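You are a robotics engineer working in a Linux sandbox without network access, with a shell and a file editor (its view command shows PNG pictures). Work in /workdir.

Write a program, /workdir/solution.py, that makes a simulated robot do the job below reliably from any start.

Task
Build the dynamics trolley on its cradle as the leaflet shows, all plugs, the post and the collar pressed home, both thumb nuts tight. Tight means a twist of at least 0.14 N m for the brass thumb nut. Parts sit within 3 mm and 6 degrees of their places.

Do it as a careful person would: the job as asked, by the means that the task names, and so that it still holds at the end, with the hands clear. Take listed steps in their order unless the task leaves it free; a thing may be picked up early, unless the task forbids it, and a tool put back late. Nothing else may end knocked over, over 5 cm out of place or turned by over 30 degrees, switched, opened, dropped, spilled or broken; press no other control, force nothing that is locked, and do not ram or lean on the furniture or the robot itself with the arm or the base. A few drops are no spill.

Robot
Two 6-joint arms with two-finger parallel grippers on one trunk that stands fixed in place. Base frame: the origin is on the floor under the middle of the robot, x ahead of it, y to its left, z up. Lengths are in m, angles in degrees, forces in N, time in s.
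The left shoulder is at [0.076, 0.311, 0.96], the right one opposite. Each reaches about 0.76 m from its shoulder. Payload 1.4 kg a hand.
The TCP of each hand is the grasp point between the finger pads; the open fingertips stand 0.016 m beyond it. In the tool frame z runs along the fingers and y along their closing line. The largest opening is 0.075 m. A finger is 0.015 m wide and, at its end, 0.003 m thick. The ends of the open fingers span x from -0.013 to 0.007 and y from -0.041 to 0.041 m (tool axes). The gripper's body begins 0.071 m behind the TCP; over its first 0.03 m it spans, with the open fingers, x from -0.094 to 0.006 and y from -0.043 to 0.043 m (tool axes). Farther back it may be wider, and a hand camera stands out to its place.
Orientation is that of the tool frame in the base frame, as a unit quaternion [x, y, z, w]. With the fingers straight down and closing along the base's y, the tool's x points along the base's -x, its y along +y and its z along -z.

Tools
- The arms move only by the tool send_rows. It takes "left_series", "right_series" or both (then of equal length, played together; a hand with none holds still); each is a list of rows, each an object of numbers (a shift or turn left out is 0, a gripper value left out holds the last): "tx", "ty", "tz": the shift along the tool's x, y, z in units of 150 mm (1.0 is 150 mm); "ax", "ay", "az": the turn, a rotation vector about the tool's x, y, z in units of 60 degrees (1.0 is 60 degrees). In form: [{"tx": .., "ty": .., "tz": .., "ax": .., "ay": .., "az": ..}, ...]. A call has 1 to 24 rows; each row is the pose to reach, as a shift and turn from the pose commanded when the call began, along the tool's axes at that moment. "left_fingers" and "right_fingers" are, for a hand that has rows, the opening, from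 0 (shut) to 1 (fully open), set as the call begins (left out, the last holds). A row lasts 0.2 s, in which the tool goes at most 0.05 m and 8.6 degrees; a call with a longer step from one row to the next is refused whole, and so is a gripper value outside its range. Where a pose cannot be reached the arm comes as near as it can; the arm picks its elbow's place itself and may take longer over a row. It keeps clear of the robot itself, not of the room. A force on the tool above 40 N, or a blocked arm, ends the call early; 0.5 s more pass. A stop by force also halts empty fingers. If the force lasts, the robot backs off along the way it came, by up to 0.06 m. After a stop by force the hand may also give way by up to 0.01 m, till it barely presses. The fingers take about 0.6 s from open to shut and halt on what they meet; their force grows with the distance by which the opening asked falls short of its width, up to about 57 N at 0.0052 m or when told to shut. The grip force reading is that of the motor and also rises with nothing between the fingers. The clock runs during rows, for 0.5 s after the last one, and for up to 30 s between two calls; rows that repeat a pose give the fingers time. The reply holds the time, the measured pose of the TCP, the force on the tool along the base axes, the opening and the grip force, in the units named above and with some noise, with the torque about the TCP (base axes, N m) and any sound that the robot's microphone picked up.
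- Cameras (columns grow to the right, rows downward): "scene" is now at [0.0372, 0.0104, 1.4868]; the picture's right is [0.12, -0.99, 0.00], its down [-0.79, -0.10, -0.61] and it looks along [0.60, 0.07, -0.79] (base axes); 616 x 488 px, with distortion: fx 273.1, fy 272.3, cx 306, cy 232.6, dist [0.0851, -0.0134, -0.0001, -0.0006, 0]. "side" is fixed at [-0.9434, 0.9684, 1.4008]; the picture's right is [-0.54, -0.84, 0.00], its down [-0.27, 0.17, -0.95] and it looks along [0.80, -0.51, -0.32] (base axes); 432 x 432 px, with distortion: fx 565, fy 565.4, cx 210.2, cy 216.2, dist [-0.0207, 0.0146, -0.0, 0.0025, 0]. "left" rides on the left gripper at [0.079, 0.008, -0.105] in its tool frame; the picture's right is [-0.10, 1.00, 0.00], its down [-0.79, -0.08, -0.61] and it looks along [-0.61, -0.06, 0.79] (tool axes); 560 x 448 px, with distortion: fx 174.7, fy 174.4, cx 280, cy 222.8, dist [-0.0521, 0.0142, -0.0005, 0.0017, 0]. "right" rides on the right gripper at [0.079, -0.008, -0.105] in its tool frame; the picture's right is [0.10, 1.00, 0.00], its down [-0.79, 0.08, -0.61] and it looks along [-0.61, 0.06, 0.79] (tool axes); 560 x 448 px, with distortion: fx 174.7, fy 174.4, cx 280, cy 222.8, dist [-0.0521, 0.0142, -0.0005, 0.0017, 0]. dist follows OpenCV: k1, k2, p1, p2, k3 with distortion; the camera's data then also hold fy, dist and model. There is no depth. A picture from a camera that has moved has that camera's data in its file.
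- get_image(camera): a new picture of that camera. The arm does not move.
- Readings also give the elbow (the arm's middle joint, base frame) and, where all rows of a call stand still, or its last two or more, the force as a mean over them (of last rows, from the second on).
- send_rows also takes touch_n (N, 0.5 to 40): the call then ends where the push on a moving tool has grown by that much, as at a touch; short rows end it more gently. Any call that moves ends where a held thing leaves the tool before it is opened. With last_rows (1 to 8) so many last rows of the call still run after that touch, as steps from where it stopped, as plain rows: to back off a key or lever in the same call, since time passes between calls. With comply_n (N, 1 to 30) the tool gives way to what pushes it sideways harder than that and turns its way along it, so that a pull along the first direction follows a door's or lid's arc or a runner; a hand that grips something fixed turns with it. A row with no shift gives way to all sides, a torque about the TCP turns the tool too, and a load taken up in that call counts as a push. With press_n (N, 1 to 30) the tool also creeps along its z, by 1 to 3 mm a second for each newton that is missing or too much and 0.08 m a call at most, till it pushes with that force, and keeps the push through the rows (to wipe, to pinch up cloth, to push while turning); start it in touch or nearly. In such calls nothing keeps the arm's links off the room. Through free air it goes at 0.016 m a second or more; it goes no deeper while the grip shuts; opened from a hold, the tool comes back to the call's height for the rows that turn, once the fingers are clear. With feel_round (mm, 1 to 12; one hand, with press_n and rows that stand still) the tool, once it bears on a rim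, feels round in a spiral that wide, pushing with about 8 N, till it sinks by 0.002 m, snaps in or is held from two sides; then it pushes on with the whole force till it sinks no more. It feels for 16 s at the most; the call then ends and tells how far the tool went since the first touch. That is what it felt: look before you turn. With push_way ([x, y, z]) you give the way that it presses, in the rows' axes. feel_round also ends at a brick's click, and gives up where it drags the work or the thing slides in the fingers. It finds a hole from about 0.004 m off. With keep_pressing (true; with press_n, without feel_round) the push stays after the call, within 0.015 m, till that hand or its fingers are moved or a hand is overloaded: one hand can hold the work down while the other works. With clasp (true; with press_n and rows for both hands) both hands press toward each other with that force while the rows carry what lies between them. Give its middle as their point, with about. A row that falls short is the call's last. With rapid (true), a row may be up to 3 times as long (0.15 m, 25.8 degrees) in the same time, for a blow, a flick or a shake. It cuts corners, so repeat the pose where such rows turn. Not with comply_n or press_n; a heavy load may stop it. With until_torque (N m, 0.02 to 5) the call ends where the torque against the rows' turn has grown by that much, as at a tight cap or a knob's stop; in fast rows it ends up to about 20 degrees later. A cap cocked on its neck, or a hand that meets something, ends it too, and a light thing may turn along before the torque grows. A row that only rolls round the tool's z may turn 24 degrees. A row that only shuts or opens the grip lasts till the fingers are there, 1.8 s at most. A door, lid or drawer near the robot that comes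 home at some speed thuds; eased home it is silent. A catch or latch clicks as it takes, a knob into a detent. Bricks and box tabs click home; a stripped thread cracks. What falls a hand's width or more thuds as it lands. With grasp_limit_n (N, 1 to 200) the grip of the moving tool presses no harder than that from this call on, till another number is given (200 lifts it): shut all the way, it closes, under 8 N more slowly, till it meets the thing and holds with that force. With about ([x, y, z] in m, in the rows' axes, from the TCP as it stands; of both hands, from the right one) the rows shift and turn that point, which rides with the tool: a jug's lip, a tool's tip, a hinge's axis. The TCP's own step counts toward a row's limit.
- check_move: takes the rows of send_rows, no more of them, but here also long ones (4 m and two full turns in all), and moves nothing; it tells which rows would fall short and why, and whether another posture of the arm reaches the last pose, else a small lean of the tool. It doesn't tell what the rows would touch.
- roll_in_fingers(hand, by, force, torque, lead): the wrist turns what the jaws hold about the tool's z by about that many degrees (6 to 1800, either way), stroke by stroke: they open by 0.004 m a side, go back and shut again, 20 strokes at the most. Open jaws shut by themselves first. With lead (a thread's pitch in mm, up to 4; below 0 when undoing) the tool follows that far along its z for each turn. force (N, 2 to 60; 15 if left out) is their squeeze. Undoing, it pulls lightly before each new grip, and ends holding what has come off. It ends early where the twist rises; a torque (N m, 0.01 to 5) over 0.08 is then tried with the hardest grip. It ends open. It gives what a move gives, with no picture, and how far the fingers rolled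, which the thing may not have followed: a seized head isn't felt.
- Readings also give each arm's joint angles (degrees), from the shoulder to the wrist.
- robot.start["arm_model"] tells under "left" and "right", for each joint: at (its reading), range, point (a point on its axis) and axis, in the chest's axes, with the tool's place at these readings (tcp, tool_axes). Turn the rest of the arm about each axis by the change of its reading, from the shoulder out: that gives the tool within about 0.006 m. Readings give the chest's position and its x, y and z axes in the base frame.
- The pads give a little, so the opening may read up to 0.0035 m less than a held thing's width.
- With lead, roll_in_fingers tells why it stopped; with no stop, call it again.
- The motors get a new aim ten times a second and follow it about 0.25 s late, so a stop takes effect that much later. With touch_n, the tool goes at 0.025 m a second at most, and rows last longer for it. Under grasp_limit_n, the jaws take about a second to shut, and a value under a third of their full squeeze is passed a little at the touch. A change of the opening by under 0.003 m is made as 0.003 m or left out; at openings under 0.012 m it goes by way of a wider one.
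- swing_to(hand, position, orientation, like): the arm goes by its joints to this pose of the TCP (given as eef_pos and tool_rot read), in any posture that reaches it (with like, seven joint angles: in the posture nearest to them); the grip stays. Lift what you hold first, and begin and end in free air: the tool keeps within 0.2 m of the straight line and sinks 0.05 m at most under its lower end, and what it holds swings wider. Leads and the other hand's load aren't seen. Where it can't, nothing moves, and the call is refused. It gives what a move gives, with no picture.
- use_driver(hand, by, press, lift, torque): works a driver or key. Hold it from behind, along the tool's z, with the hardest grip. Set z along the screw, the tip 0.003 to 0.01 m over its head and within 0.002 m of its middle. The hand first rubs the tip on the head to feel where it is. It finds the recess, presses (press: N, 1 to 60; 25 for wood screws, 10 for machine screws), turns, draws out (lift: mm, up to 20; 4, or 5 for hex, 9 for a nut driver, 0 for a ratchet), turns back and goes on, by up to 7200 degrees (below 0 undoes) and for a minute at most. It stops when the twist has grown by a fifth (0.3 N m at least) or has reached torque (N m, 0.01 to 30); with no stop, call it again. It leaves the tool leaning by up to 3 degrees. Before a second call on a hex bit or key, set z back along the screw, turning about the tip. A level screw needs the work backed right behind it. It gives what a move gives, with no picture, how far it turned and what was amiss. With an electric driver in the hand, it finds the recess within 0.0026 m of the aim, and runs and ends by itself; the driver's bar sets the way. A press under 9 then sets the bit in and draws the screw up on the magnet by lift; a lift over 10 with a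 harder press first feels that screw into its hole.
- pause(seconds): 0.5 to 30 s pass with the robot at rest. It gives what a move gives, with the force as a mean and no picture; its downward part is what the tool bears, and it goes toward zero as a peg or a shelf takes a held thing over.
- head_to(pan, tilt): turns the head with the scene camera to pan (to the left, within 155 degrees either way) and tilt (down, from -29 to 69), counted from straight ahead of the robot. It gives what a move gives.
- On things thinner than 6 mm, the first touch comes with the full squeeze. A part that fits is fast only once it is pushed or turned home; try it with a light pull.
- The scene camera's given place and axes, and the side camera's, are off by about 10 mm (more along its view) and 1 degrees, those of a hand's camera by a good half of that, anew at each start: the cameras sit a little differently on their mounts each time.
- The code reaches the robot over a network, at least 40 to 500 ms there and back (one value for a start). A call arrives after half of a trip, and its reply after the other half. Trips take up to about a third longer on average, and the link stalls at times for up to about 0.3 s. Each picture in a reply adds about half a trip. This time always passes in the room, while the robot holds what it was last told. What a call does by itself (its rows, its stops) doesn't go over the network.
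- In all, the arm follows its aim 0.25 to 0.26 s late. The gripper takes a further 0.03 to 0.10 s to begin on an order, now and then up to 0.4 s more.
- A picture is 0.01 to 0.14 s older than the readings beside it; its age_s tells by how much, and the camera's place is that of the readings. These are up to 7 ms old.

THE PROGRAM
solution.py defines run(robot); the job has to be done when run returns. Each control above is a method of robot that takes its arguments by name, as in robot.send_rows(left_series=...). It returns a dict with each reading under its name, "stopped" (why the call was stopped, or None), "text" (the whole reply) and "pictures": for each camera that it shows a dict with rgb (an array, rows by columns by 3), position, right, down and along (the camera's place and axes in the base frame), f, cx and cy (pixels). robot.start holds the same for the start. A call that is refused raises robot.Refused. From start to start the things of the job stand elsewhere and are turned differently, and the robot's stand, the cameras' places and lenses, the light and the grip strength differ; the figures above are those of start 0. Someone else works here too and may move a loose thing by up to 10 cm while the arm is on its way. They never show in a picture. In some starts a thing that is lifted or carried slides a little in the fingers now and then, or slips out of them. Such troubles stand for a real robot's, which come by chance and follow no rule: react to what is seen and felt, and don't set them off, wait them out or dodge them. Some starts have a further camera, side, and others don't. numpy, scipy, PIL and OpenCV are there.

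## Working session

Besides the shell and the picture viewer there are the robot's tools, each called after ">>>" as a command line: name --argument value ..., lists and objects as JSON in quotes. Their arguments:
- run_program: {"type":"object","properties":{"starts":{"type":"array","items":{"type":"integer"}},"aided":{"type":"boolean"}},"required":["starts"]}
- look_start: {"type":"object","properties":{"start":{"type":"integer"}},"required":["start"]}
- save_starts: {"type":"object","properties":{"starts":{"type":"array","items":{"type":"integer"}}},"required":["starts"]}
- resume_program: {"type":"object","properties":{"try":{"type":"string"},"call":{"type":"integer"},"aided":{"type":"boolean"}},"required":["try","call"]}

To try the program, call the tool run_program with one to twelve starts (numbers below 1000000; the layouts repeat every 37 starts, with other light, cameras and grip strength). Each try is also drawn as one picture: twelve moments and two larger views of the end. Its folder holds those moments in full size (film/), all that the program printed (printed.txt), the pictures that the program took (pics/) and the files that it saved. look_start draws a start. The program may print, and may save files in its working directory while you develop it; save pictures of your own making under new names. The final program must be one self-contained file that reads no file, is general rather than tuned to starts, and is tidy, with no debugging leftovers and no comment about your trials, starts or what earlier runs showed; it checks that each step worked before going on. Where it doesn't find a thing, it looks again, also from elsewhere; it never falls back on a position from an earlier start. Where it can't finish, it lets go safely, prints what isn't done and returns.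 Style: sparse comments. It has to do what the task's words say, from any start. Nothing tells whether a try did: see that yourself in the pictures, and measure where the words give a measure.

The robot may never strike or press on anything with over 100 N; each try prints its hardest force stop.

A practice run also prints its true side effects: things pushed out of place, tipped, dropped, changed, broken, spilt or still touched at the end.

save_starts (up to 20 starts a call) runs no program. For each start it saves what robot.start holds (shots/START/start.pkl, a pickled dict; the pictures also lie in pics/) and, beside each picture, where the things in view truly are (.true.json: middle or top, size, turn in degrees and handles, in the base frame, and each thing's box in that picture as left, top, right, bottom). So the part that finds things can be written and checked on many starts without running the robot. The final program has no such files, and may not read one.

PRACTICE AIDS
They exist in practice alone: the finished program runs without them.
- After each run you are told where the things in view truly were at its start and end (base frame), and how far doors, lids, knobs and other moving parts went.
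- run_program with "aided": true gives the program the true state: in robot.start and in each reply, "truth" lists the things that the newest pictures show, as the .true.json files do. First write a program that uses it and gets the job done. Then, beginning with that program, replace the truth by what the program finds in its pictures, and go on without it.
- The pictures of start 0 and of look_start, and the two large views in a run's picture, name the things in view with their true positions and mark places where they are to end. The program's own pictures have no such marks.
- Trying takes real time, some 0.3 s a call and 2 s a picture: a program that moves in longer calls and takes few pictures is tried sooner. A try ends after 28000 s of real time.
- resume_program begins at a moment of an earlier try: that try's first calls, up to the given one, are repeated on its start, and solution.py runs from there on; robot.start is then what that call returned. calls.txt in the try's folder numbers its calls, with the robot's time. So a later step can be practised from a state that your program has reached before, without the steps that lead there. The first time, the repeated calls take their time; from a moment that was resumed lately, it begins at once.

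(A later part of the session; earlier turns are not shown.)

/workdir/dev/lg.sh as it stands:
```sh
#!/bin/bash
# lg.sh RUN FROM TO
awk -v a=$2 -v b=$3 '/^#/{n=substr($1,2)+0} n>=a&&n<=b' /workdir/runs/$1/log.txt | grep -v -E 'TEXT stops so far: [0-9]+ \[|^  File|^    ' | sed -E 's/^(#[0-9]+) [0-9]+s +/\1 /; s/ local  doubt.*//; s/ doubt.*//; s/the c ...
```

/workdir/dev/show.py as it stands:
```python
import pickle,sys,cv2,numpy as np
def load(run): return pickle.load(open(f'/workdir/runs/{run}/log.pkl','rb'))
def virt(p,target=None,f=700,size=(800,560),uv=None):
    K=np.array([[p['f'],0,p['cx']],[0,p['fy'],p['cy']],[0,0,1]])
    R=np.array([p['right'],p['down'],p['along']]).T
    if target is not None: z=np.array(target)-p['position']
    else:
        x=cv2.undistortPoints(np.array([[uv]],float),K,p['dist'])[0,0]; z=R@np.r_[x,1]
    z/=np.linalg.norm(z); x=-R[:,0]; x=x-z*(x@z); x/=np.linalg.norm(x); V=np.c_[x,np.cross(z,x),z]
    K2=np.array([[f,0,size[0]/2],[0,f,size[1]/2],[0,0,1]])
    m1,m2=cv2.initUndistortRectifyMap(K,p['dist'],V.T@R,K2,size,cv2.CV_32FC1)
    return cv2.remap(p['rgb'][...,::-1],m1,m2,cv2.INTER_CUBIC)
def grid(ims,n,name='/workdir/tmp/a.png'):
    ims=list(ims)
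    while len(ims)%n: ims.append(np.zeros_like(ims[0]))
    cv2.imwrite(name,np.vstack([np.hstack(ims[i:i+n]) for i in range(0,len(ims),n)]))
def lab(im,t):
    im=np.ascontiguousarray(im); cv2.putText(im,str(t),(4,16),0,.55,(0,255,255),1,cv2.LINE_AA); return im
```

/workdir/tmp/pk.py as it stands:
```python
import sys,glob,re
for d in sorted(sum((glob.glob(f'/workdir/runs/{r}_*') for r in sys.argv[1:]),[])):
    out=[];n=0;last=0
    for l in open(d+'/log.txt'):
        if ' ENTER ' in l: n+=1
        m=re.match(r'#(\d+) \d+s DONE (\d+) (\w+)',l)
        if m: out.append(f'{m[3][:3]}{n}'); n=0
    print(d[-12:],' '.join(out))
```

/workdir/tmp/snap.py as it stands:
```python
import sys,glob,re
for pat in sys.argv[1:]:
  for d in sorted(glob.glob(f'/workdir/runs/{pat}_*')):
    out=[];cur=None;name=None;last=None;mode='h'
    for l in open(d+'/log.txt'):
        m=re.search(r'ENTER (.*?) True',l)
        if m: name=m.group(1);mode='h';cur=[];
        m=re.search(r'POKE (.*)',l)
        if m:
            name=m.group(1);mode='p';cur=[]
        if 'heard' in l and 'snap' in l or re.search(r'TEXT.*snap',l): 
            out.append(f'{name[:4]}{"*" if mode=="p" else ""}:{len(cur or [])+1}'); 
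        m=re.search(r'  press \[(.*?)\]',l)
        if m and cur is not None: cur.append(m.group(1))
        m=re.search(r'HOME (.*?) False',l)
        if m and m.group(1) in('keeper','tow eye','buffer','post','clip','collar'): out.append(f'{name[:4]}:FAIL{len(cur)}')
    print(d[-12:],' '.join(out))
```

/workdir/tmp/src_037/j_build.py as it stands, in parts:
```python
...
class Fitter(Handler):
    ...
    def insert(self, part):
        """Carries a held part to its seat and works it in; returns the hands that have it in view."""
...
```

>>> run_program --starts '[189,211,208,195,197,203,202,205,216,219,220,188]'

```text
start 189: the program ran to its end; ended at 2171 s after 1249 calls; force stops 0; side effects: none; picture: runs/037_start189/film.png
truly, at the start (base frame, m): wheel set middle [0.376, 0.345, 0.785], turned -95.0 degrees; wheel set middle [0.369, 0.267, 0.785], turned -95.0 degrees; ballast block middle [0.484, 0.32, 0.772], turned -95.0 degrees; trolley deck middle [0.544, 0.255, 0.779], turned -95.0 degrees; brass mass middle [0.362, -0.297, 0.776], turned -174.0 degrees; brass mass middle [0.37, -0.376, 0.776], turned -174.0 degrees; red mass middle [0.379, -0.456, 0.777], turned -174.0 degrees; timing card middle [0.505, -0.362, 0.789], turned -84.0 degrees; axle keeper middle [0.333, 0.189, 0.764], turned -95.0 degrees; brass thumb nut middle [0.287, -0.3, 0.769], turned -174.0 degrees; axle keeper middle [0.393, 0.184, 0.764], turned -95.0 degrees; brass thumb nut middle [0.294, -0.365, 0.769], turned -174.0 degrees; mass post middle [0.305, -0.469, 0.778], turned -174.0 degrees; grip collar middle [0.3, -0.419, 0.769], turned -174.0 degrees; card clip middle [0.431, -0.284, 0.773], turned -84.0 degrees; red buffer middle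 [0.448, -0.443, 0.766], turned -84.0 degrees
truly, at the end (base frame, m): wheel set middle [0.437, -0.138, 0.786], turned 89.0 degrees; wheel set middle [0.439, 0.038, 0.786], turned -90.0 degrees; ballast block middle [0.437, -0.05, 0.789], turned -90.0 degrees; trolley deck middle [0.438, -0.05, 0.812], turned -90.0 degrees; brass mass middle [0.437, -0.05, 0.823], turned -150.0 degrees; brass mass middle [0.437, -0.049, 0.83], turned -134.0 degrees; red mass middle [0.437, -0.049, 0.839], turned -106.0 degrees; timing card middle [0.438, 0.04, 0.859], turned 90.0 degrees; axle keeper middle [0.439, 0.038, 0.792], turned -90.0 degrees; brass thumb nut middle [0.438, 0.002, 0.818], turned -41.0 degrees; axle keeper middle [0.437, -0.138, 0.792], turned -90.0 degrees; brass thumb nut middle [0.438, -0.102, 0.818], turned -124.0 degrees; mass post middle [0.438, -0.05, 0.835], turned -106.0 degrees; grip collar middle [0.438, -0.049, 0.852], turned -121.0 degrees; card clip middle [0.438, 0.04, 0.827], turned -90.0 degrees; red buffer middle [0.437, -0.18, 0.796], turned -90.0 degrees
The trolley is built.

start 211: the program ran to its end; ended at 2377 s after 1211 calls; force stops 0; side effects: none; picture: runs/037_start211/film.png
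truly, at the start (base frame, m): wheel set middle [0.341, 0.389, 0.785], turned -83.0 degrees; wheel set middle [0.351, 0.311, 0.785], turned -83.0 degrees; ballast block middle [0.452, 0.387, 0.772], turned -83.0 degrees; trolley deck middle [0.524, 0.336, 0.779], turned -83.0 degrees; brass mass middle [0.339, -0.23, 0.776], turned -174.0 degrees; brass mass middle [0.348, -0.31, 0.776], turned -174.0 degrees; red mass middle [0.357, -0.39, 0.777], turned -174.0 degrees; timing card middle [0.482, -0.295, 0.789], turned -84.0 degrees; axle keeper middle [0.332, 0.227, 0.764], turned -83.0 degrees; brass thumb nut middle [0.264, -0.234, 0.769], turned -174.0 degrees; axle keeper middle [0.391, 0.235, 0.764], turned -83.0 degrees; brass thumb nut middle [0.271, -0.298, 0.769], turned -174.0 degrees; mass post middle [0.283, -0.403, 0.778], turned -174.0 degrees; grip collar middle [0.277, -0.353, 0.769], turned -174.0 degrees; card clip middle [0.408, -0.218, 0.773], turned -84.0 degrees; red buffer middle [0.426, -0.376, 0.766], turned -84.0 degrees
truly, at the end (base frame, m): wheel set middle [0.437, -0.088, 0.786], turned 89.0 degrees; wheel set middle [0.439, 0.088, 0.786], turned -90.0 degrees; ballast block middle [0.438, -0.001, 0.789], turned -90.0 degrees; trolley deck middle [0.439, -0.001, 0.812], turned -91.0 degrees; brass mass middle [0.439, -0.001, 0.823], turned -134.0 degrees; brass mass middle [0.439, -0.001, 0.83], turned -136.0 degrees; red mass middle [0.439, -0.001, 0.839], turned -105.0 degrees; timing card middle [0.44, 0.088, 0.859], turned 89.0 degrees; axle keeper middle [0.439, 0.088, 0.792], turned -91.0 degrees; brass thumb nut middle [0.439, 0.052, 0.818], turned 73.0 degrees; axle keeper middle [0.437, -0.088, 0.792], turned -91.0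 degrees; brass thumb nut middle [0.438, -0.052, 0.818], turned 169.0 degrees; mass post middle [0.439, -0.001, 0.835], turned -90.0 degrees; grip collar middle [0.439, -0.001, 0.852], turned 138.0 degrees; card clip middle [0.439, 0.089, 0.827], turned -91.0 degrees; red buffer middle [0.437, -0.13, 0.795], turned -91.0 degrees
The trolley is built.

start 208: the program ran to its end; ended at 4152 s after 3005 calls; force stops 0; side effects: none; picture: runs/037_start208/film.png
truly, at the start (base frame, m): wheel set middle [0.286, 0.467, 0.785], turned -89.0 degrees; wheel set middle [0.288, 0.389, 0.785], turned -89.0 degrees; ballast block middle [0.396, 0.454, 0.772], turned -89.0 degrees; trolley deck middle [0.463, 0.395, 0.779], turned -89.0 degrees; brass mass middle [0.391, -0.131, 0.776], turned 179.0 degrees; brass mass middle [0.39, -0.211, 0.776], turned 179.0 degrees; red mass middle [0.39, -0.291, 0.777], turned 179.0 degrees; timing card middle [0.525, -0.213, 0.789], turned -91.0 degrees; axle keeper middle [0.26, 0.307, 0.764], turned -89.0 degrees; brass thumb nut middle [0.316, -0.126, 0.769], turned 179.0 degrees; axle keeper middle [0.344, 0.25, 0.749], turned -165.0 degrees; brass thumb nut middle [0.316, -0.191, 0.769], turned 179.0 degrees; mass post middle [0.315, -0.296, 0.778], turned 179.0 degrees; grip collar middle [0.315, -0.246, 0.769], turned 179.0 degrees; card clip middle [0.461, -0.127, 0.773], turned -91.0 degrees; red buffer middle [0.46, -0.287, 0.766], turned -91.0 degrees
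truly, at the end (base frame, m): wheel set middle [0.438, 0.012, 0.786], turned 90.0 degrees; wheel set middle [0.438, 0.188, 0.786], turned 90.0 degrees; ballast block middle [0.438, 0.1, 0.789], turned -90.0 degrees; trolley deck middle [0.439, 0.101, 0.812], turned -90.0 degrees; brass mass middle [0.439, 0.101, 0.823], turned -164.0 degrees; brass mass middle [0.439, 0.1, 0.83], turned -151.0 degrees; red mass middle [0.438, 0.101, 0.839], turned -135.0 degrees; timing card middle [0.439, 0.192, 0.859], turned -90.0 degrees; axle keeper middle [0.438, 0.012, 0.792], turned -90.0 degrees; brass thumb nut middle [0.438, 0.152, 0.818], turned 34.0 degrees; axle keeper middle [0.438, 0.188, 0.792], turned 90.0 degrees; brass thumb nut middle [0.438, 0.048, 0.818], turned -168.0 degrees; mass post middle [0.439, 0.101, 0.835], turned 147.0 degrees; grip collar middle [0.439, 0.101, 0.852], turned -69.0 degrees; card clip middle [0.439, 0.191, 0.827], turned -90.0 degrees; red buffer middle [0.437, -0.029, 0.795], turned -90.0 degrees
Fitting the keeper, attempt 1: the right fingers do not get to the keeper.
Fitting the tow eye, attempt 1: the tow eye does not go in.
Fitting the tow eye, attempt 2: the tow eye has come out of its seat.
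Fitting the tow eye, attempt 3: the tow eye does not go in.
Fitting the tow eye, attempt 4: the tow eye does not go in.
Fitting the tow eye, attempt 5: the tow eye does not go in.
Fitting the nut, attempt 1: the nut does not go in.
The trolley is built.

start 195: the program ran to its end; ended at 2555 s after 1747 calls; force stops 0; side effects: none; picture: runs/037_start195/film.png
truly, at the start (base frame, m): wheel set middle [0.377, 0.474, 0.785], turned -92.0 degrees; wheel set middle [0.375, 0.396, 0.785], turned -92.0 degrees; ballast block middle [0.486, 0.455, 0.772], turned -92.0 degrees; trolley deck middle [0.55, 0.393, 0.779], turned -92.0 degrees; brass mass middle [0.39, -0.181, 0.776], turned -179.0 degrees; brass mass middle [0.391, -0.261, 0.776], turned -179.0 degrees; red mass middle [0.392, -0.341, 0.777], turned -179.0 degrees; timing card middle [0.526, -0.26, 0.789], turned -89.0 degrees; axle keeper middle [0.343, 0.316, 0.764], turned -92.0 degrees; brass thumb nut middle [0.315, -0.177, 0.769], turned -179.0 degrees; axle keeper middle [0.403, 0.314, 0.764], turned -92.0 degrees; brass thumb nut middle [0.316, -0.242, 0.769], turned -179.0 degrees; mass post middle [0.317, -0.347, 0.778], turned -179.0 degrees; grip collar middle [0.316, -0.297, 0.769], turned -179.0 degrees; card clip middle [0.46, -0.176, 0.773], turned -89.0 degrees; red buffer middle [0.462, -0.335, 0.766], turned -89.0 degrees
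truly, at the end (base frame, m): wheel set middle [0.488, -0.038, 0.786], turned 90.0 degrees; wheel set middle [0.489, 0.138, 0.786], turned 90.0 degrees; ballast block middle [0.489, 0.05, 0.789], turned -90.0 degrees; trolley deck middle [0.488, 0.05, 0.812], turned -90.0 degrees; brass mass middle [0.488, 0.05, 0.823], turned -153.0 degrees; brass mass middle [0.488, 0.05, 0.83], turned -135.0 degrees; red mass middle [0.488, 0.05, 0.839], turned -120.0 degrees; timing card middle [0.489, 0.14, 0.859], turned -91.0 degrees; axle keeper middle [0.489, 0.138, 0.792], turned 90.0 degrees; brass thumb nut middle [0.488, 0.102, 0.818], turned 149.0 degrees; axle keeper middle [0.488, -0.038, 0.792], turned 90.0 degrees; brass thumb nut middle [0.488, -0.002, 0.818], turned 177.0 degrees; mass post middle [0.488, 0.05, 0.835], turned -59.0 degrees; grip collar middle [0.488, 0.05, 0.852], turned 155.0 degrees; card clip middle [0.489, 0.14, 0.827], turned -90.0 degrees; red buffer middle [0.487, -0.079, 0.795], turned -90.0 degrees
The trolley is built.

start 197: the program ran to its end; ended at 2111 s after 1276 calls; force stops 0; side effects: none; picture: runs/037_start197/film.png
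truly, at the start (base frame, m): wheel set middle [0.358, 0.449, 0.785], turned -88.0 degrees; wheel set middle [0.36, 0.371, 0.785], turned -88.0 degrees; ballast block middle [0.468, 0.437, 0.772], turned -88.0 degrees; trolley deck middle [0.535, 0.379, 0.779], turned -88.0 degrees; brass mass middle [0.412, -0.182, 0.776], turned -177.0 degrees; brass mass middle [0.416, -0.262, 0.776], turned -177.0 degrees; red mass middle [0.421, -0.342, 0.777], turned -177.0 degrees; timing card middle [0.551, -0.255, 0.789], turned -87.0 degrees; axle keeper middle [0.327, 0.23, 0.749], turned 28.0 degrees; brass thumb nut middle [0.337, -0.181, 0.769], turned -177.0 degrees; axle keeper middle [0.392, 0.291, 0.764], turned -88.0 degrees; brass thumb nut middle [0.341, -0.246, 0.769], turned -177.0 degrees; mass post middle [0.346, -0.351, 0.778], turned -177.0 degrees; grip collar middle [0.343, -0.301, 0.769], turned -177.0 degrees; card clip middle [0.482, -0.174, 0.773], turned -87.0 degrees; red buffer middle [0.49, -0.333, 0.766], turned -87.0 degrees
truly, at the end (base frame, m): wheel set middle [0.488, -0.038, 0.786], turned 90.0 degrees; wheel set middle [0.488, 0.138, 0.786], turned 90.0 degrees; ballast block middle [0.488, 0.05, 0.789], turned -90.0 degrees; trolley deck middle [0.488, 0.05, 0.812], turned -90.0 degrees; brass mass middle [0.488, 0.051, 0.823], turned -150.0 degrees; brass mass middle [0.488, 0.05, 0.83], turned -132.0 degrees; red mass middle [0.488, 0.05, 0.839], turned -121.0 degrees; timing card middle [0.489, 0.14, 0.86], turned -89.0 degrees; axle keeper middle [0.488, 0.138, 0.793], turned 90.0 degrees; brass thumb nut middle [0.488, 0.102, 0.818], turned -122.0 degrees; axle keeper middle [0.488, -0.038, 0.792], turned -90.0 degrees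; brass thumb nut middle [0.488, -0.002, 0.818], turned 179.0 degrees; mass post middle [0.488, 0.051, 0.835], turned -151.0 degrees; grip collar middle [0.488, 0.051, 0.852], turned -90.0 degrees; card clip middle [0.488, 0.141, 0.827], turned -90.0 degrees; red buffer middle [0.488, -0.08, 0.795], turned -90.0 degrees
The trolley is built.

start 203: the program ran to its end; ended at 2285 s after 1315 calls; force stops 0; side effects: none; picture: runs/037_start203/film.png
truly, at the start (base frame, m): wheel set middle [0.396, 0.381, 0.785], turned -97.0 degrees; wheel set middle [0.386, 0.304, 0.785], turned -97.0 degrees; ballast block middle [0.503, 0.352, 0.772], turned -97.0 degrees; trolley deck middle [0.56, 0.284, 0.779], turned -97.0 degrees; brass mass middle [0.426, -0.281, 0.776], turned 179.0 degrees; brass mass middle [0.425, -0.361, 0.776], turned 179.0 degrees; red mass middle [0.424, -0.441, 0.777], turned 179.0 degrees; timing card middle [0.56, -0.363, 0.789], turned -91.0 degrees; axle keeper middle [0.349, 0.161, 0.749], turned -178.0 degrees; brass thumb nut middle [0.351, -0.275, 0.769], turned 179.0 degrees; axle keeper middle [0.405, 0.22, 0.764], turned -97.0 degrees; brass thumb nut middle [0.351, -0.34, 0.769], turned 179.0 degrees; mass post middle [0.349, -0.445, 0.778], turned 179.0 degrees; grip collar middle [0.35, -0.395, 0.769], turned 179.0 degrees; card clip middle [0.496, -0.277, 0.773], turned -91.0 degrees; red buffer middle [0.494, -0.436, 0.766], turned -91.0 degrees
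truly, at the end (base frame, m): wheel set middle [0.487, -0.138, 0.786], turned 90.0 degrees; wheel set middle [0.488, 0.038, 0.786], turned 89.0 degrees; ballast block middle [0.487, -0.05, 0.789], turned -90.0 degrees; trolley deck middle [0.487, -0.05, 0.812], turned -90.0 degrees; brass mass middle [0.487, -0.05, 0.823], turned -148.0 degrees; brass mass middle [0.487, -0.05, 0.83], turned -134.0 degrees; red mass middle [0.487, -0.049, 0.839], turned -132.0 degrees; timing card middle [0.487, 0.04, 0.859], turned 91.0 degrees; axle keeper middle [0.488, 0.037, 0.792], turned 90.0 degrees; brass thumb nut middle [0.488, 0.001, 0.818], turned -162.0 degrees; axle keeper middle [0.487, -0.139, 0.792], turned -90.0 degrees; brass thumb nut middle [0.487, -0.103, 0.818], turned -147.0 degrees; mass post middle [0.487, -0.049, 0.836], turned -120.0 degrees; grip collar middle [0.487, -0.049, 0.852], turned -128.0 degrees; card clip middle [0.487, 0.04, 0.827], turned -90.0 degrees; red buffer middle [0.487, -0.18, 0.796], turned -90.0 degrees
The trolley is built.

start 202: the program ran to its end; ended at 2589 s after 1745 calls; force stops 0; side effects: none; picture: runs/037_start202/film.png
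truly, at the start (base frame, m): wheel set middle [0.465, 0.494, 0.785], turned -93.0 degrees; wheel set middle [0.461, 0.416, 0.785], turned -93.0 degrees; ballast block middle [0.574, 0.473, 0.772], turned -93.0 degrees; trolley deck middle [0.636, 0.41, 0.779], turned -93.0 degrees; brass mass middle [0.445, -0.132, 0.776], turned -176.0 degrees; brass mass middle [0.45, -0.211, 0.776], turned -176.0 degrees; red mass middle [0.455, -0.291, 0.777], turned -176.0 degrees; timing card middle [0.584, -0.203, 0.789], turned -86.0 degrees; axle keeper middle [0.427, 0.337, 0.764], turned -93.0 degrees; brass thumb nut middle [0.369, -0.131, 0.769], turned -176.0 degrees; axle keeper middle [0.487, 0.334, 0.764], turned -93.0 degrees; brass thumb nut middle [0.374, -0.196, 0.769], turned -176.0 degrees; mass post middle [0.38, -0.301, 0.778], turned -176.0 degrees; grip collar middle [0.377, -0.251, 0.769], turned -176.0 degrees; card clip middle [0.514, -0.122, 0.773], turned -86.0 degrees; red buffer middle [0.524, -0.281, 0.766], turned -86.0 degrees
truly, at the end (base frame, m): wheel set middle [0.538, 0.011, 0.786], turned 90.0 degrees; wheel set middle [0.538, 0.187, 0.786], turned 90.0 degrees; ballast block middle [0.537, 0.099, 0.789], turned -90.0 degrees; trolley deck middle [0.538, 0.1, 0.812], turned -90.0 degrees; brass mass middle [0.538, 0.1, 0.823], turned -135.0 degrees; brass mass middle [0.538, 0.1, 0.83], turned -151.0 degrees; red mass middle [0.538, 0.1, 0.839], turned -137.0 degrees; timing card middle [0.538, 0.19, 0.859], turned -89.0 degrees; axle keeper middle [0.538, 0.187, 0.792], turned -90.0 degrees; brass thumb nut middle [0.538, 0.151, 0.818], turned -132.0 degrees; axle keeper middle [0.538, 0.011, 0.792], turned -90.0 degrees; brass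 thumb nut middle [0.538, 0.047, 0.818], turned 153.0 degrees; mass post middle [0.538, 0.1, 0.835], turned -168.0 degrees; grip collar middle [0.538, 0.1, 0.852], turned 161.0 degrees; card clip middle [0.538, 0.19, 0.827], turned -90.0 degrees; red buffer middle [0.537, -0.03, 0.795], turned -90.0 degrees
The trolley is built.

start 205: the program ran to its end; ended at 2675 s after 1753 calls; force stops 0; side effects: none; picture: runs/037_start205/film.png
truly, at the start (base frame, m): wheel set middle [0.392, 0.447, 0.785], turned -92.0 degrees; wheel set middle [0.389, 0.369, 0.785], turned -92.0 degrees; ballast block middle [0.501, 0.428, 0.772], turned -92.0 degrees; trolley deck middle [0.564, 0.365, 0.779], turned -92.0 degrees; brass mass middle [0.485, -0.193, 0.776], turned -178.0 degrees; brass mass middle [0.487, -0.273, 0.776], turned -178.0 degrees; red mass middle [0.489, -0.353, 0.777], turned -178.0 degrees; timing card middle [0.622, -0.269, 0.789], turned -88.0 degrees; axle keeper middle [0.356, 0.29, 0.764], turned -92.0 degrees; brass thumb nut middle [0.41, -0.19, 0.769], turned -178.0 degrees; axle keeper middle [0.312, 0.482, 0.749], turned -96.0 degrees; brass thumb nut middle [0.411, -0.255, 0.769], turned -178.0 degrees; mass post middle [0.414, -0.36, 0.778], turned -178.0 degrees; grip collar middle [0.413, -0.31, 0.769], turned -178.0 degrees; card clip middle [0.555, -0.186, 0.773], turned -88.0 degrees; red buffer middle [0.559, -0.345, 0.766], turned -88.0 degrees
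truly, at the end (base frame, m): wheel set middle [0.537, -0.038, 0.786], turned 90.0 degrees; wheel set middle [0.539, 0.138, 0.786], turned 89.0 degrees; ballast block middle [0.538, 0.05, 0.789], turned -90.0 degrees; trolley deck middle [0.538, 0.05, 0.812], turned -90.0 degrees; brass mass middle [0.538, 0.05, 0.823], turned -149.0 degrees; brass mass middle [0.538, 0.05, 0.83], turned -134.0 degrees; red mass middle [0.538, 0.049, 0.839], turned -132.0 degrees; timing card middle [0.538, 0.14, 0.859], turned -89.0 degrees; axle keeper middle [0.537, -0.039, 0.792], turned -90.0 degrees; brass thumb nut middle [0.538, 0.102, 0.818], turned 169.0 degrees; axle keeper middle [0.539, 0.137, 0.792], turned -90.0 degrees; brass thumb nut middle [0.538, -0.002, 0.818], turned -160.0 degrees; mass post middle [0.538, 0.05, 0.836], turned -135.0 degrees; grip collar middle [0.538, 0.05, 0.852], turned -107.0 degrees; card clip middle [0.537, 0.14, 0.827], turned -90.0 degrees; red buffer middle [0.537, -0.08, 0.795], turned -90.0 degrees
Fitting the ballast, attempt 1: the ballast is not home.
The trolley is built.

start 216: the program ran to its end; ended at 2448 s after 1270 calls; force stops 0; side effects: none; picture: runs/037_start216/film.png
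truly, at the start (base frame, m): wheel set middle [0.389, 0.493, 0.785], turned -90.0 degrees; wheel set middle [0.389, 0.415, 0.785], turned -90.0 degrees; ballast block middle [0.499, 0.478, 0.772], turned -90.0 degrees; trolley deck middle [0.564, 0.418, 0.779], turned -90.0 degrees; brass mass middle [0.5, -0.132, 0.776], turned -179.0 degrees; brass mass middle [0.502, -0.212, 0.776], turned -179.0 degrees; red mass middle [0.504, -0.292, 0.777], turned -179.0 degrees; timing card middle [0.637, -0.209, 0.789], turned -89.0 degrees; axle keeper middle [0.36, 0.334, 0.764], turned -90.0 degrees; brass thumb nut middle [0.425, -0.129, 0.769], turned -179.0 degrees; axle keeper middle [0.42, 0.335, 0.764], turned -90.0 degrees; brass thumb nut middle [0.426, -0.194, 0.769], turned -179.0 degrees; mass post middle [0.429, -0.299, 0.778], turned -179.0 degrees; grip collar middle [0.428, -0.249, 0.769], turned -179.0 degrees; card clip middle [0.57, -0.125, 0.773], turned -89.0 degrees; red buffer middle [0.574, -0.285, 0.766], turned -89.0 degrees
truly, at the end (base frame, m): wheel set middle [0.538, 0.011, 0.786], turned 90.0 degrees; wheel set middle [0.538, 0.187, 0.786], turned 90.0 degrees; ballast block middle [0.538, 0.099, 0.789], turned -90.0 degrees; trolley deck middle [0.538, 0.099, 0.812], turned -89.0 degrees; brass mass middle [0.538, 0.099, 0.823], turned -150.0 degrees; brass mass middle [0.537, 0.099, 0.83], turned -150.0 degrees; red mass middle [0.537, 0.099, 0.839], turned -149.0 degrees; timing card middle [0.537, 0.188, 0.859], turned -90.0 degrees; axle keeper middle [0.538, 0.187, 0.792], turned -90.0 degrees; brass thumb nut middle [0.538, 0.151, 0.818], turned -133.0 degrees; axle keeper middle [0.537, 0.011, 0.792], turned -90.0 degrees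; brass thumb nut middle [0.538, 0.047, 0.818], turned 175.0 degrees; mass post middle [0.537, 0.099, 0.836], turned -136.0 degrees; grip collar middle [0.537, 0.099, 0.852], turned -133.0 degrees; card clip middle [0.537, 0.189, 0.827], turned -89.0 degrees; red buffer middle [0.537, -0.03, 0.795], turned -90.0 degrees
Fitting the buffer, attempt 1: the right arm stopped: stopped in row 7 (right hand): the held thing left the tool; the commanded pose is now the measured one.
The trolley is built.

start 219: the program ran to its end; ended at 2393 s after 1504 calls; force stops 0; side effects: none; picture: runs/037_start219/film.png
truly, at the start (base frame, m): wheel set middle [0.426, 0.47, 0.785], turned -89.0 degrees; wheel set middle [0.427, 0.392, 0.785], turned -89.0 degrees; ballast block middle [0.536, 0.456, 0.772], turned -89.0 degrees; trolley deck middle [0.602, 0.397, 0.779], turned -89.0 degrees; brass mass middle [0.449, -0.123, 0.776], turned -177.0 degrees; brass mass middle [0.453, -0.203, 0.776], turned -177.0 degrees; red mass middle [0.458, -0.282, 0.777], turned -177.0 degrees; timing card middle [0.588, -0.195, 0.789], turned -87.0 degrees; axle keeper middle [0.399, 0.31, 0.764], turned -89.0 degrees; brass thumb nut middle [0.373, -0.122, 0.769], turned -177.0 degrees; axle keeper middle [0.339, 0.352, 0.749], turned -86.0 degrees; brass thumb nut middle [0.377, -0.187, 0.769], turned -177.0 degrees; mass post middle [0.383, -0.292, 0.778], turned -177.0 degrees; grip collar middle [0.38, -0.242, 0.769], turned -177.0 degrees; card clip middle [0.518, -0.114, 0.773], turned -87.0 degrees; red buffer middle [0.527, -0.273, 0.766], turned -87.0 degrees
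truly, at the end (base frame, m): wheel set middle [0.537, 0.012, 0.786], turned 90.0 degrees; wheel set middle [0.538, 0.188, 0.786], turned 90.0 degrees; ballast block middle [0.538, 0.1, 0.789], turned -90.0 degrees; trolley deck middle [0.538, 0.1, 0.812], turned -89.0 degrees; brass mass middle [0.537, 0.1, 0.823], turned -149.0 degrees; brass mass middle [0.537, 0.099, 0.83], turned -164.0 degrees; red mass middle [0.537, 0.099, 0.839], turned -134.0 degrees; timing card middle [0.537, 0.189, 0.859], turned -89.0 degrees; axle keeper middle [0.537, 0.012, 0.792], turned -90.0 degrees; brass thumb nut middle [0.538, 0.152, 0.818], turned -133.0 degrees; axle keeper middle [0.538, 0.187, 0.792], turned -90.0 degrees; brass thumb nut middle [0.538, 0.048, 0.818], turned -168.0 degrees; mass post middle [0.538, 0.1, 0.836], turned -88.0 degrees; grip collar middle [0.537, 0.099, 0.852], turned -92.0 degrees; card clip middle [0.537, 0.19, 0.827], turned -89.0 degrees; red buffer middle [0.537, -0.03, 0.796], turned -90.0 degrees
The trolley is built.

start 220: the program ran to its end; ended at 2670 s after 1327 calls; force stops 1, the hardest at 81 N; side effects: none; picture: runs/037_start220/film.png
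truly, at the start (base frame, m): wheel set middle [0.491, 0.433, 0.785], turned -102.0 degrees; wheel set middle [0.475, 0.356, 0.785], turned -102.0 degrees; ballast block middle [0.595, 0.395, 0.772], turned -102.0 degrees; trolley deck middle [0.647, 0.323, 0.779], turned -102.0 degrees; brass mass middle [0.491, -0.229, 0.776], turned -176.0 degrees; brass mass middle [0.497, -0.309, 0.776], turned -176.0 degrees; red mass middle [0.502, -0.389, 0.777], turned -176.0 degrees; timing card middle [0.631, -0.3, 0.789], turned -86.0 degrees; axle keeper middle [0.429, 0.283, 0.764], turned -102.0 degrees; brass thumb nut middle [0.416, -0.229, 0.769], turned -176.0 degrees; axle keeper middle [0.488, 0.271, 0.764], turned -102.0 degrees; brass thumb nut middle [0.421, -0.294, 0.769], turned -176.0 degrees; mass post middle [0.428, -0.399, 0.778], turned -176.0 degrees; grip collar middle [0.424, -0.349, 0.769], turned -176.0 degrees; card clip middle [0.561, -0.22, 0.773], turned -86.0 degrees; red buffer middle [0.572, -0.379, 0.766], turned -86.0 degrees
truly, at the end (base frame, m): wheel set middle [0.587, -0.088, 0.786], turned -91.0 degrees; wheel set middle [0.589, 0.088, 0.786], turned -90.0 degrees; ballast block middle [0.588, 0.0, 0.789], turned -91.0 degrees; trolley deck middle [0.589, -0.001, 0.812], turned -90.0 degrees; brass mass middle [0.589, -0.001, 0.823], turned -150.0 degrees; brass mass middle [0.588, -0.002, 0.83], turned -150.0 degrees; red mass middle [0.588, -0.002, 0.839], turned -135.0 degrees; timing card middle [0.59, 0.089, 0.86], turned 90.0 degrees; axle keeper middle [0.589, 0.087, 0.792], turned -90.0 degrees; brass thumb nut middle [0.588, 0.051, 0.818], turned 174.0 degrees; axle keeper middle [0.587, -0.089, 0.792], turned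 -90.0 degrees; brass thumb nut middle [0.588, -0.053, 0.818], turned -162.0 degrees; mass post middle [0.589, -0.001, 0.836], turned -135.0 degrees; grip collar middle [0.588, -0.002, 0.852], turned -133.0 degrees; card clip middle [0.59, 0.088, 0.827], turned -90.0 degrees; red buffer middle [0.587, -0.13, 0.796], turned -90.0 degrees
Fitting the tow eye, attempt 1: the right arm stopped: stopped in row 2 (right hand): the force on the tool passed its limit at 81 N (the readings are from after the stop); the commanded pose is now the measured one.
Fitting the red mass, attempt 1: the right arm is held up.
The trolley is built.

start 188: the program ran to its end; ended at 748 s after 392 calls; force stops 0; side effects: none; picture: runs/037_start188/film.png
truly, at the start (base frame, m): wheel set middle [0.386, 0.495, 0.785], turned -92.0 degrees; wheel set middle [0.384, 0.417, 0.785], turned -92.0 degrees; ballast block middle [0.496, 0.476, 0.772], turned -92.0 degrees; trolley deck middle [0.559, 0.414, 0.779], turned -92.0 degrees; brass mass middle [0.427, -0.147, 0.776], turned -174.0 degrees; brass mass middle [0.435, -0.227, 0.776], turned -174.0 degrees; red mass middle [0.444, -0.306, 0.777], turned -174.0 degrees; timing card middle [0.569, -0.212, 0.789], turned -84.0 degrees; axle keeper middle [0.292, 0.38, 0.749], turned -90.0 degrees; brass thumb nut middle [0.352, -0.15, 0.769], turned -174.0 degrees; axle keeper middle [0.406, 0.571, 0.749], turned -172.0 degrees; brass thumb nut middle [0.358, -0.215, 0.769], turned -174.0 degrees; mass post middle [0.37, -0.319, 0.778], turned -174.0 degrees; grip collar middle [0.364, -0.27, 0.769], turned -174.0 degrees; card clip middle [0.496, -0.135, 0.773], turned -84.0 degrees; red buffer middle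 [0.513, -0.293, 0.766], turned -84.0 degrees
truly, at the end (base frame, m): wheel set middle [0.488, 0.012, 0.786], turned 90.0 degrees; wheel set middle [0.488, 0.188, 0.786], turned 91.0 degrees; ballast block middle [0.503, 0.402, 0.772], turned -92.0 degrees; trolley deck middle [0.559, 0.414, 0.779], turned -92.0 degrees; brass mass middle [0.427, -0.147, 0.776], turned -174.0 degrees; brass mass middle [0.435, -0.227, 0.776], turned -174.0 degrees; red mass middle [0.444, -0.306, 0.777], turned -174.0 degrees; timing card middle [0.569, -0.212, 0.789], turned -84.0 degrees; axle keeper middle [0.292, 0.38, 0.749], turned -90.0 degrees; brass thumb nut middle [0.352, -0.15, 0.769], turned -174.0 degrees; axle keeper middle [0.406, 0.571, 0.749], turned -172.0 degrees; brass thumb nut middle [0.358, -0.215, 0.769], turned -174.0 degrees; mass post middle [0.37, -0.319, 0.778], turned -174.0 degrees; grip collar middle [0.364, -0.27, 0.769], turned -174.0 degrees; card clip middle [0.496, -0.135, 0.773], turned -84.0 degrees; red buffer middle [0.513, -0.293, 0.766], turned -84.0 degrees
Fitting the ballast, attempt 1: the left fingers missed the ballast.
Fitting the ballast, attempt 2: the left fingers missed the ballast.
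Fitting the ballast, attempt 3: the ballast is not where it was.
Fitting the ballast, attempt 4: the left fingers missed the ballast.
Fitting the ballast, attempt 5: the left fingers missed the ballast.
Fitting the ballast, attempt 6: the left fingers missed the ballast.
Fitting the ballast, attempt 7: the left fingers missed the ballast.
Fitting the ballast, attempt 8: the left fingers missed the ballast.
Fitting the ballast, attempt 9: the left fingers missed the ballast.
Stopped: fitting the ballast failed. Not done: ballast, keeper, keeper, tow eye, buffer, deck, nut, nut, post, brass mass, brass mass, red mass, clip, collar, card
```

```bash
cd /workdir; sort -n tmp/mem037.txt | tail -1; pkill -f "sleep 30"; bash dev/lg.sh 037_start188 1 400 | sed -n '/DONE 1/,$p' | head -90
```

```text
2390 1594
#187 DONE 1 wheel set cpu 25
#187 PLAN ballast 1.5 [('l', 60, 10)] 1s
#189 look l board 0.81 ballast 0.64
#191 look l board 0.80 ballast -0.05
#197 settle 2.02 in 4
#198 closed 0.0/60.0 [0.4 -0.9 0.5][0 0.3 -0.1]
#198 TROUBLE Trouble the left fingers missed the ballast shut1781<close_on1804<close_on2759<grasp1820<pick_up2470<bring2501<fit2573<act2722
Fitting the ballast, attempt 1: the left fingers missed the ballast.
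#204 look l board 0.83 ballast 0.00
#206 look l board 0.71 ballast 0.00
#211 look l cradle 0.76
#213 look l cradle 0.34
#213 inspect ballast [524.0 427.0 758.0] False [0 0 -1260.2][0 0 0]
#215 look l cradle 0.76
#217 look l cradle 0.34
#217 inspect ballast [524.0 397.0 758.0] False [0 0 -1260.2][0 0 0]
#219 look l cradle 9.00
#221 look l cradle 9.00
#221 pins ballast kept
#221 inspect ballast [263.0 703.0 758.0] True [250.4 710.5 755.2][69.3 -69.1 -69.6]
#221 PLAN ballast 4.5 [('l', 60, 50)] 0s
#224 look l ballast 0.46 ballast 0.46
#227 look l ballast 0.46 ballast 0.46
#231 closed 0.0/60.0 [1.3 -0.8 -0.4][0.4 -0.2 0.6]
#231 TROUBLE Trouble the left fingers missed the ballast shut1781<close_on1804<close_on2759<grasp1820<pick_up2470<bring2501<fit2573<act2722
Fitting the ballast, attempt 2: the left fingers missed the ballast.
#238 look l ballast 9.00 ballast 9.00
#240 look l ballast 0.42 ballast 0.42
#245 look l cradle 9.00
#247 look l cradle 9.00
#247 pins ballast kept
#247 inspect ballast [263.0 706.0 758.0] True [258.3 712.2 753.3][63.4 -64.1 -73.8]
#247 PLAN ballast 4.0 [('l', 60, 62)] 0s
#251 look l ballast 0.00 ballast 0.00
#251 TROUBLE Trouble the ballast is not where it was approach1814<grasp1820<pick_up2470<bring2501<fit2573<act2722
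Fitting the ballast, attempt 3: the ballast is not where it was.
#256 look l ballast 0.45 ballast 0.45
#258 look l ballast 0.72 ballast 0.72
#258 pins ballast kept
#258 PLAN ballast 4.3 [('l', 60, 63)] 0s
#262 look l ballast 0.41 ballast 0.41
#265 look l ballast 0.34 ballast 0.34
#272 closed 0.0/60.0 [0.2 -0.4 0.2][0 -0.1 0.3]
#272 TROUBLE Trouble the left fingers missed the ballast shut1781<close_on1804<close_on2759<grasp1820<pick_up2470<bring2501<fit2573<act2722
Fitting the ballast, attempt 4: the left fingers missed the ballast.
#280 look l ballast 0.47 ballast 0.47
#282 look l ballast 0.33 ballast 0.33
#282 pins ballast kept
#282 PLAN ballast 4.3 [('l', 60, 61)] 0s
#285 look l ballast 0.46 ballast 0.46
#288 look l ballast 0.27 ballast 0.27
#294 closed 0.0/60.0 [-0.4 0.1 -1.0][-0.3 0.1 0.3]
#294 TROUBLE Trouble the left fingers missed the ballast shut1781<close_on1804<close_on2759<grasp1820<pick_up2470<bring2501<fit2573<act2722
Fitting the ballast, attempt 5: the left fingers missed the ballast.
#301 look l ballast 0.39 ballast 0.39
#303 look l ballast 0.53 ballast 0.53
#303 pins ballast kept
#303 PLAN ballast 3.9 [('l', 60, 63)] 0s
#306 look l ballast 0.31 ballast 0.31
#309 look l ballast 0.31 ballast 0.31
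#314 closed 0.0/60.0 [0.1 0.2 0.1][0.4 0.5 0.1]
#314 TROUBLE Trouble the left fingers missed the ballast shut1781<close_on1804<close_on2759<grasp1820<pick_up2470<bring2501<fit2573<act2722
Fitting the ballast, attempt 6: the left fingers missed the ballast.
#321 look l ballast 0.44 ballast 0.44
#323 look l ballast 0.43 ballast 0.43
#328 look l cradle 9.00
#330 look l cradle 9.00
#330 pins ballast kept
#330 inspect ballast [266.0 706.0 758.0] True [254.5 716.0 754.7][69.2 -69.1 -69.8]
#330 PLAN ballast 4.5 [('l', 60, 50)] 0s
#333 look l ballast 0.45 ballast 0.45
#336 look l ballast 0.45 ballast 0.45
#342 closed 0.0/60.0 [0.8 0 0.3][0.4 0.1 0.2]
#342 TROUBLE Trouble the left fingers missed the ballast shut1781<close_on1804<close_on2759<grasp1820<pick_up2470<bring2501<fit2573<act2722
Fitting the ballast, attempt 7: the left fingers missed the ballast.
#349 look l ballast 0.84 ballast 0.84
#351 look l ballast 0.46 ballast 0.46
#351 pins ballast kept
#351 PLAN ballast 4.4 [('l', 60, 44)] 0s
#354 look l ballast 0.49 ballast 0.49
#357 look l ballast 0.47 ballast 0.47
#362 closed 0.0/60.0 [-0.5 -1.1 -1.2][0.1 0 -0.1]
#362 TROUBLE Trouble the left fingers missed the ballast shut1781<close_on1804<close_on2759<grasp1820<pick_up2470<bring2501<fit2573<act2722
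Fitting the ballast, attempt 8: the left fingers missed the ballast.
#369 look l ballast 0.51 ballast 0.51
#371 look l ballast 0.66 ballast 0.66
#371 pins ballast kept
#371 PLAN ballast 4.7 [('l', 60, 62)] 0s
#374 look l ballast 0.42 ballast 0.42
#378 look l ballast 0.34 ballast 0.34
```

```bash
cd /workdir && grep -n TROUBLE runs/037_*/log.txt | grep -v start188 | cut -c1-230; python3 tmp/pk.py 037; python3 tmp/snap.py 037
```

```text
runs/037_start205/log.txt:91:#269 358s TROUBLE Trouble the ballast is not home confirm2356<confirm2781<fit2575<act2722
runs/037_start208/log.txt:95:#247 405s TROUBLE Trouble the right fingers do not get to the keeper close_on1803<close_on2759<grasp1820<pick_up2470<bring2501<fit2573<act2722
runs/037_start208/log.txt:208:#612 862s TROUBLE Trouble the tow eye does not go in insert2086<bring2507<fit2573<act2722
runs/037_start208/log.txt:238:#706 1005s TROUBLE Trouble the tow eye has come out of its seat press_home2270<press_home2712<insert2080<bring2507<fit2573<act2722
runs/037_start208/log.txt:331:#1009 1349s TROUBLE Trouble the tow eye does not go in insert2086<bring2507<fit2573<act2722
runs/037_start208/log.txt:416:#1305 1664s TROUBLE Trouble the tow eye does not go in insert2086<bring2507<fit2573<act2722
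runs/037_start208/log.txt:498:#1602 1981s TROUBLE Trouble the tow eye does not go in insert2086<bring2507<fit2573<act2722
runs/037_start208/log.txt:630:#2035 2551s TROUBLE Trouble the nut does not go in insert2086<bring2507<fit2573<act2722
runs/037_start216/log.txt:139:#356 646s TROUBLE Trouble the right arm stopped: stopped in row 7 (right hand): the held thing left the tool; the commanded pose is now the measured one send1068<follow1084<follow2718<slide1099<grasp1
runs/037_start220/log.txt:109:#240 469s TROUBLE Trouble the right arm stopped: stopped in row 2 (right hand): the force on the tool passed its limit at 81 N (the readings are from after the stop); the commanded pose is now the mea
runs/037_start220/log.txt:317:#1034 2128s TROUBLE Trouble the right arm is held up follow1088<follow2718<travel1143<insert2074<bring2507<fit2573<act2722
037_start188 whe5 whe1
037_start189 whe1 whe1 bal1 kee1 kee1 tow1 buf7 dec1 nut2 nut2 pos1 bra1 bra1 red2 cli1 col1 car1
037_start195 whe1 whe2 bal1 kee2 kee5 tow6 buf1 dec1 nut2 nut6 pos1 bra5 bra1 red2 cli4 col1 car1
037_start197 whe1 whe1 bal1 kee1 kee2 tow1 buf1 dec1 nut1 nut1 pos2 bra1 bra1 red2 cli2 col1 car1
037_start202 whe1 whe1 bal1 kee1 kee1 tow2 buf1 dec1 nut5 nut5 pos11 bra1 bra1 red1 cli1 col1 car1
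037_start203 whe1 whe1 bal1 kee1 kee3 tow1 buf2 dec1 nut1 nut1 pos1 bra1 bra1 red1 cli1 col1 car1
037_start205 whe1 whe4 bal2 kee1 kee3 tow1 buf1 dec2 nut1 nut9 pos1 bra1 bra1 red1 cli1 col1 car1
037_start208 whe1 whe1 bal1 kee2 kee1 tow50 buf1 dec1 nut13 nut8 pos2 bra2 bra1 red2 cli1 col1 car1
037_start211 whe1 whe1 bal1 kee1 kee1 tow1 buf2 dec3 nut1 nut3 pos1 bra1 bra1 red1 cli1 col1 car1
037_start216 whe1 whe1 bal1 kee1 kee1 tow1 buf1 dec1 nut1 nut1 pos2 bra1 bra1 red1 cli1 col1 car1
037_start219 whe2 whe2 bal1 kee1 kee1 tow5 buf1 dec1 nut1 nut1 pos1 bra1 bra1 red2 cli1 col1 car1
037_start220 whe1 whe1 bal1 kee1 kee1 tow1 buf1 dec1 nut1 nut1 pos1 bra1 bra1 red3 cli1 col1 car1
037_start188 
037_start189 keep:2 keep:2 tow :2 buff:4 post:1 clip:2 clip*:2
037_start195 keep:2 keep:2 tow :2 buff:2 post:1 clip:1 coll:1
037_start197 keep:2 keep:1 tow :FAIL4 tow *:2 buff:2 post:1 clip:2 clip*:2
037_start202 keep:2 keep:2 tow :2 buff:2 post:6 clip:2 coll:2
037_start203 keep:2 keep:2 tow :2 buff:2 post:1 clip:1 coll:1
037_start205 keep:2 keep:1 tow :FAIL4 tow *:1 buff:2 post:1 clip:2 coll:1
037_start208 keep:2 keep:1 tow :2 buff:2 post:1 clip:2 coll:2
037_start211 keep:1 keep:2 tow :1 buff:2 post:2 clip:1 coll:1
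037_start216 keep:2 keep:2 tow :2 buff:2 post:1 clip:2 clip*:2
037_start219 keep:1 keep:2 tow :2 buff:2 post:1 clip:FAIL4 clip*:1 clip*:2
037_start220 keep:1 keep:FAIL4 keep*:1 tow :2 buff:2 post:1 clip:2 coll:1
```

```bash
cd /workdir/tmp && cat > raw.py <<'E'
import sys; sys.path.insert(0,'/workdir/dev')
from show import grid,lab
import cv2,glob,pickle,numpy as np
ims=[]
for a in sys.argv[2:]:
    run,ns=a.split(':')
    for n in ns.split(','):
        r=pickle.load(open(f'/workdir/runs/{run}/raw/{int(n):04d}.pkl','rb'))
        for k,p in r['pictures'].items():
            im=np.ascontiguousarray(np.asarray(p['rgb'])[...,::-1]).astype(np.uint8)
            if k!='scene': im=cv2.rotate(im,cv2.ROTATE_180)
            ims.append(lab(cv2.resize(im,(560,448)),f'{n} {k}'))
grid(ims,int(sys.argv[1]))
E
ls ../runs/037_start188/raw | awk -F. '$1>186 && $1<228' | tr '\n' ' '; python3 raw.py 3 037_start188:191,209,211,213,215,217,219,221,224
```

```text
0189.pkl 0191.pkl 0204.pkl 0206.pkl 0209.pkl 0211.pkl 0213.pkl 0215.pkl 0217.pkl 0219.pkl 0221.pkl 0224.pkl 0227.pkl 
```

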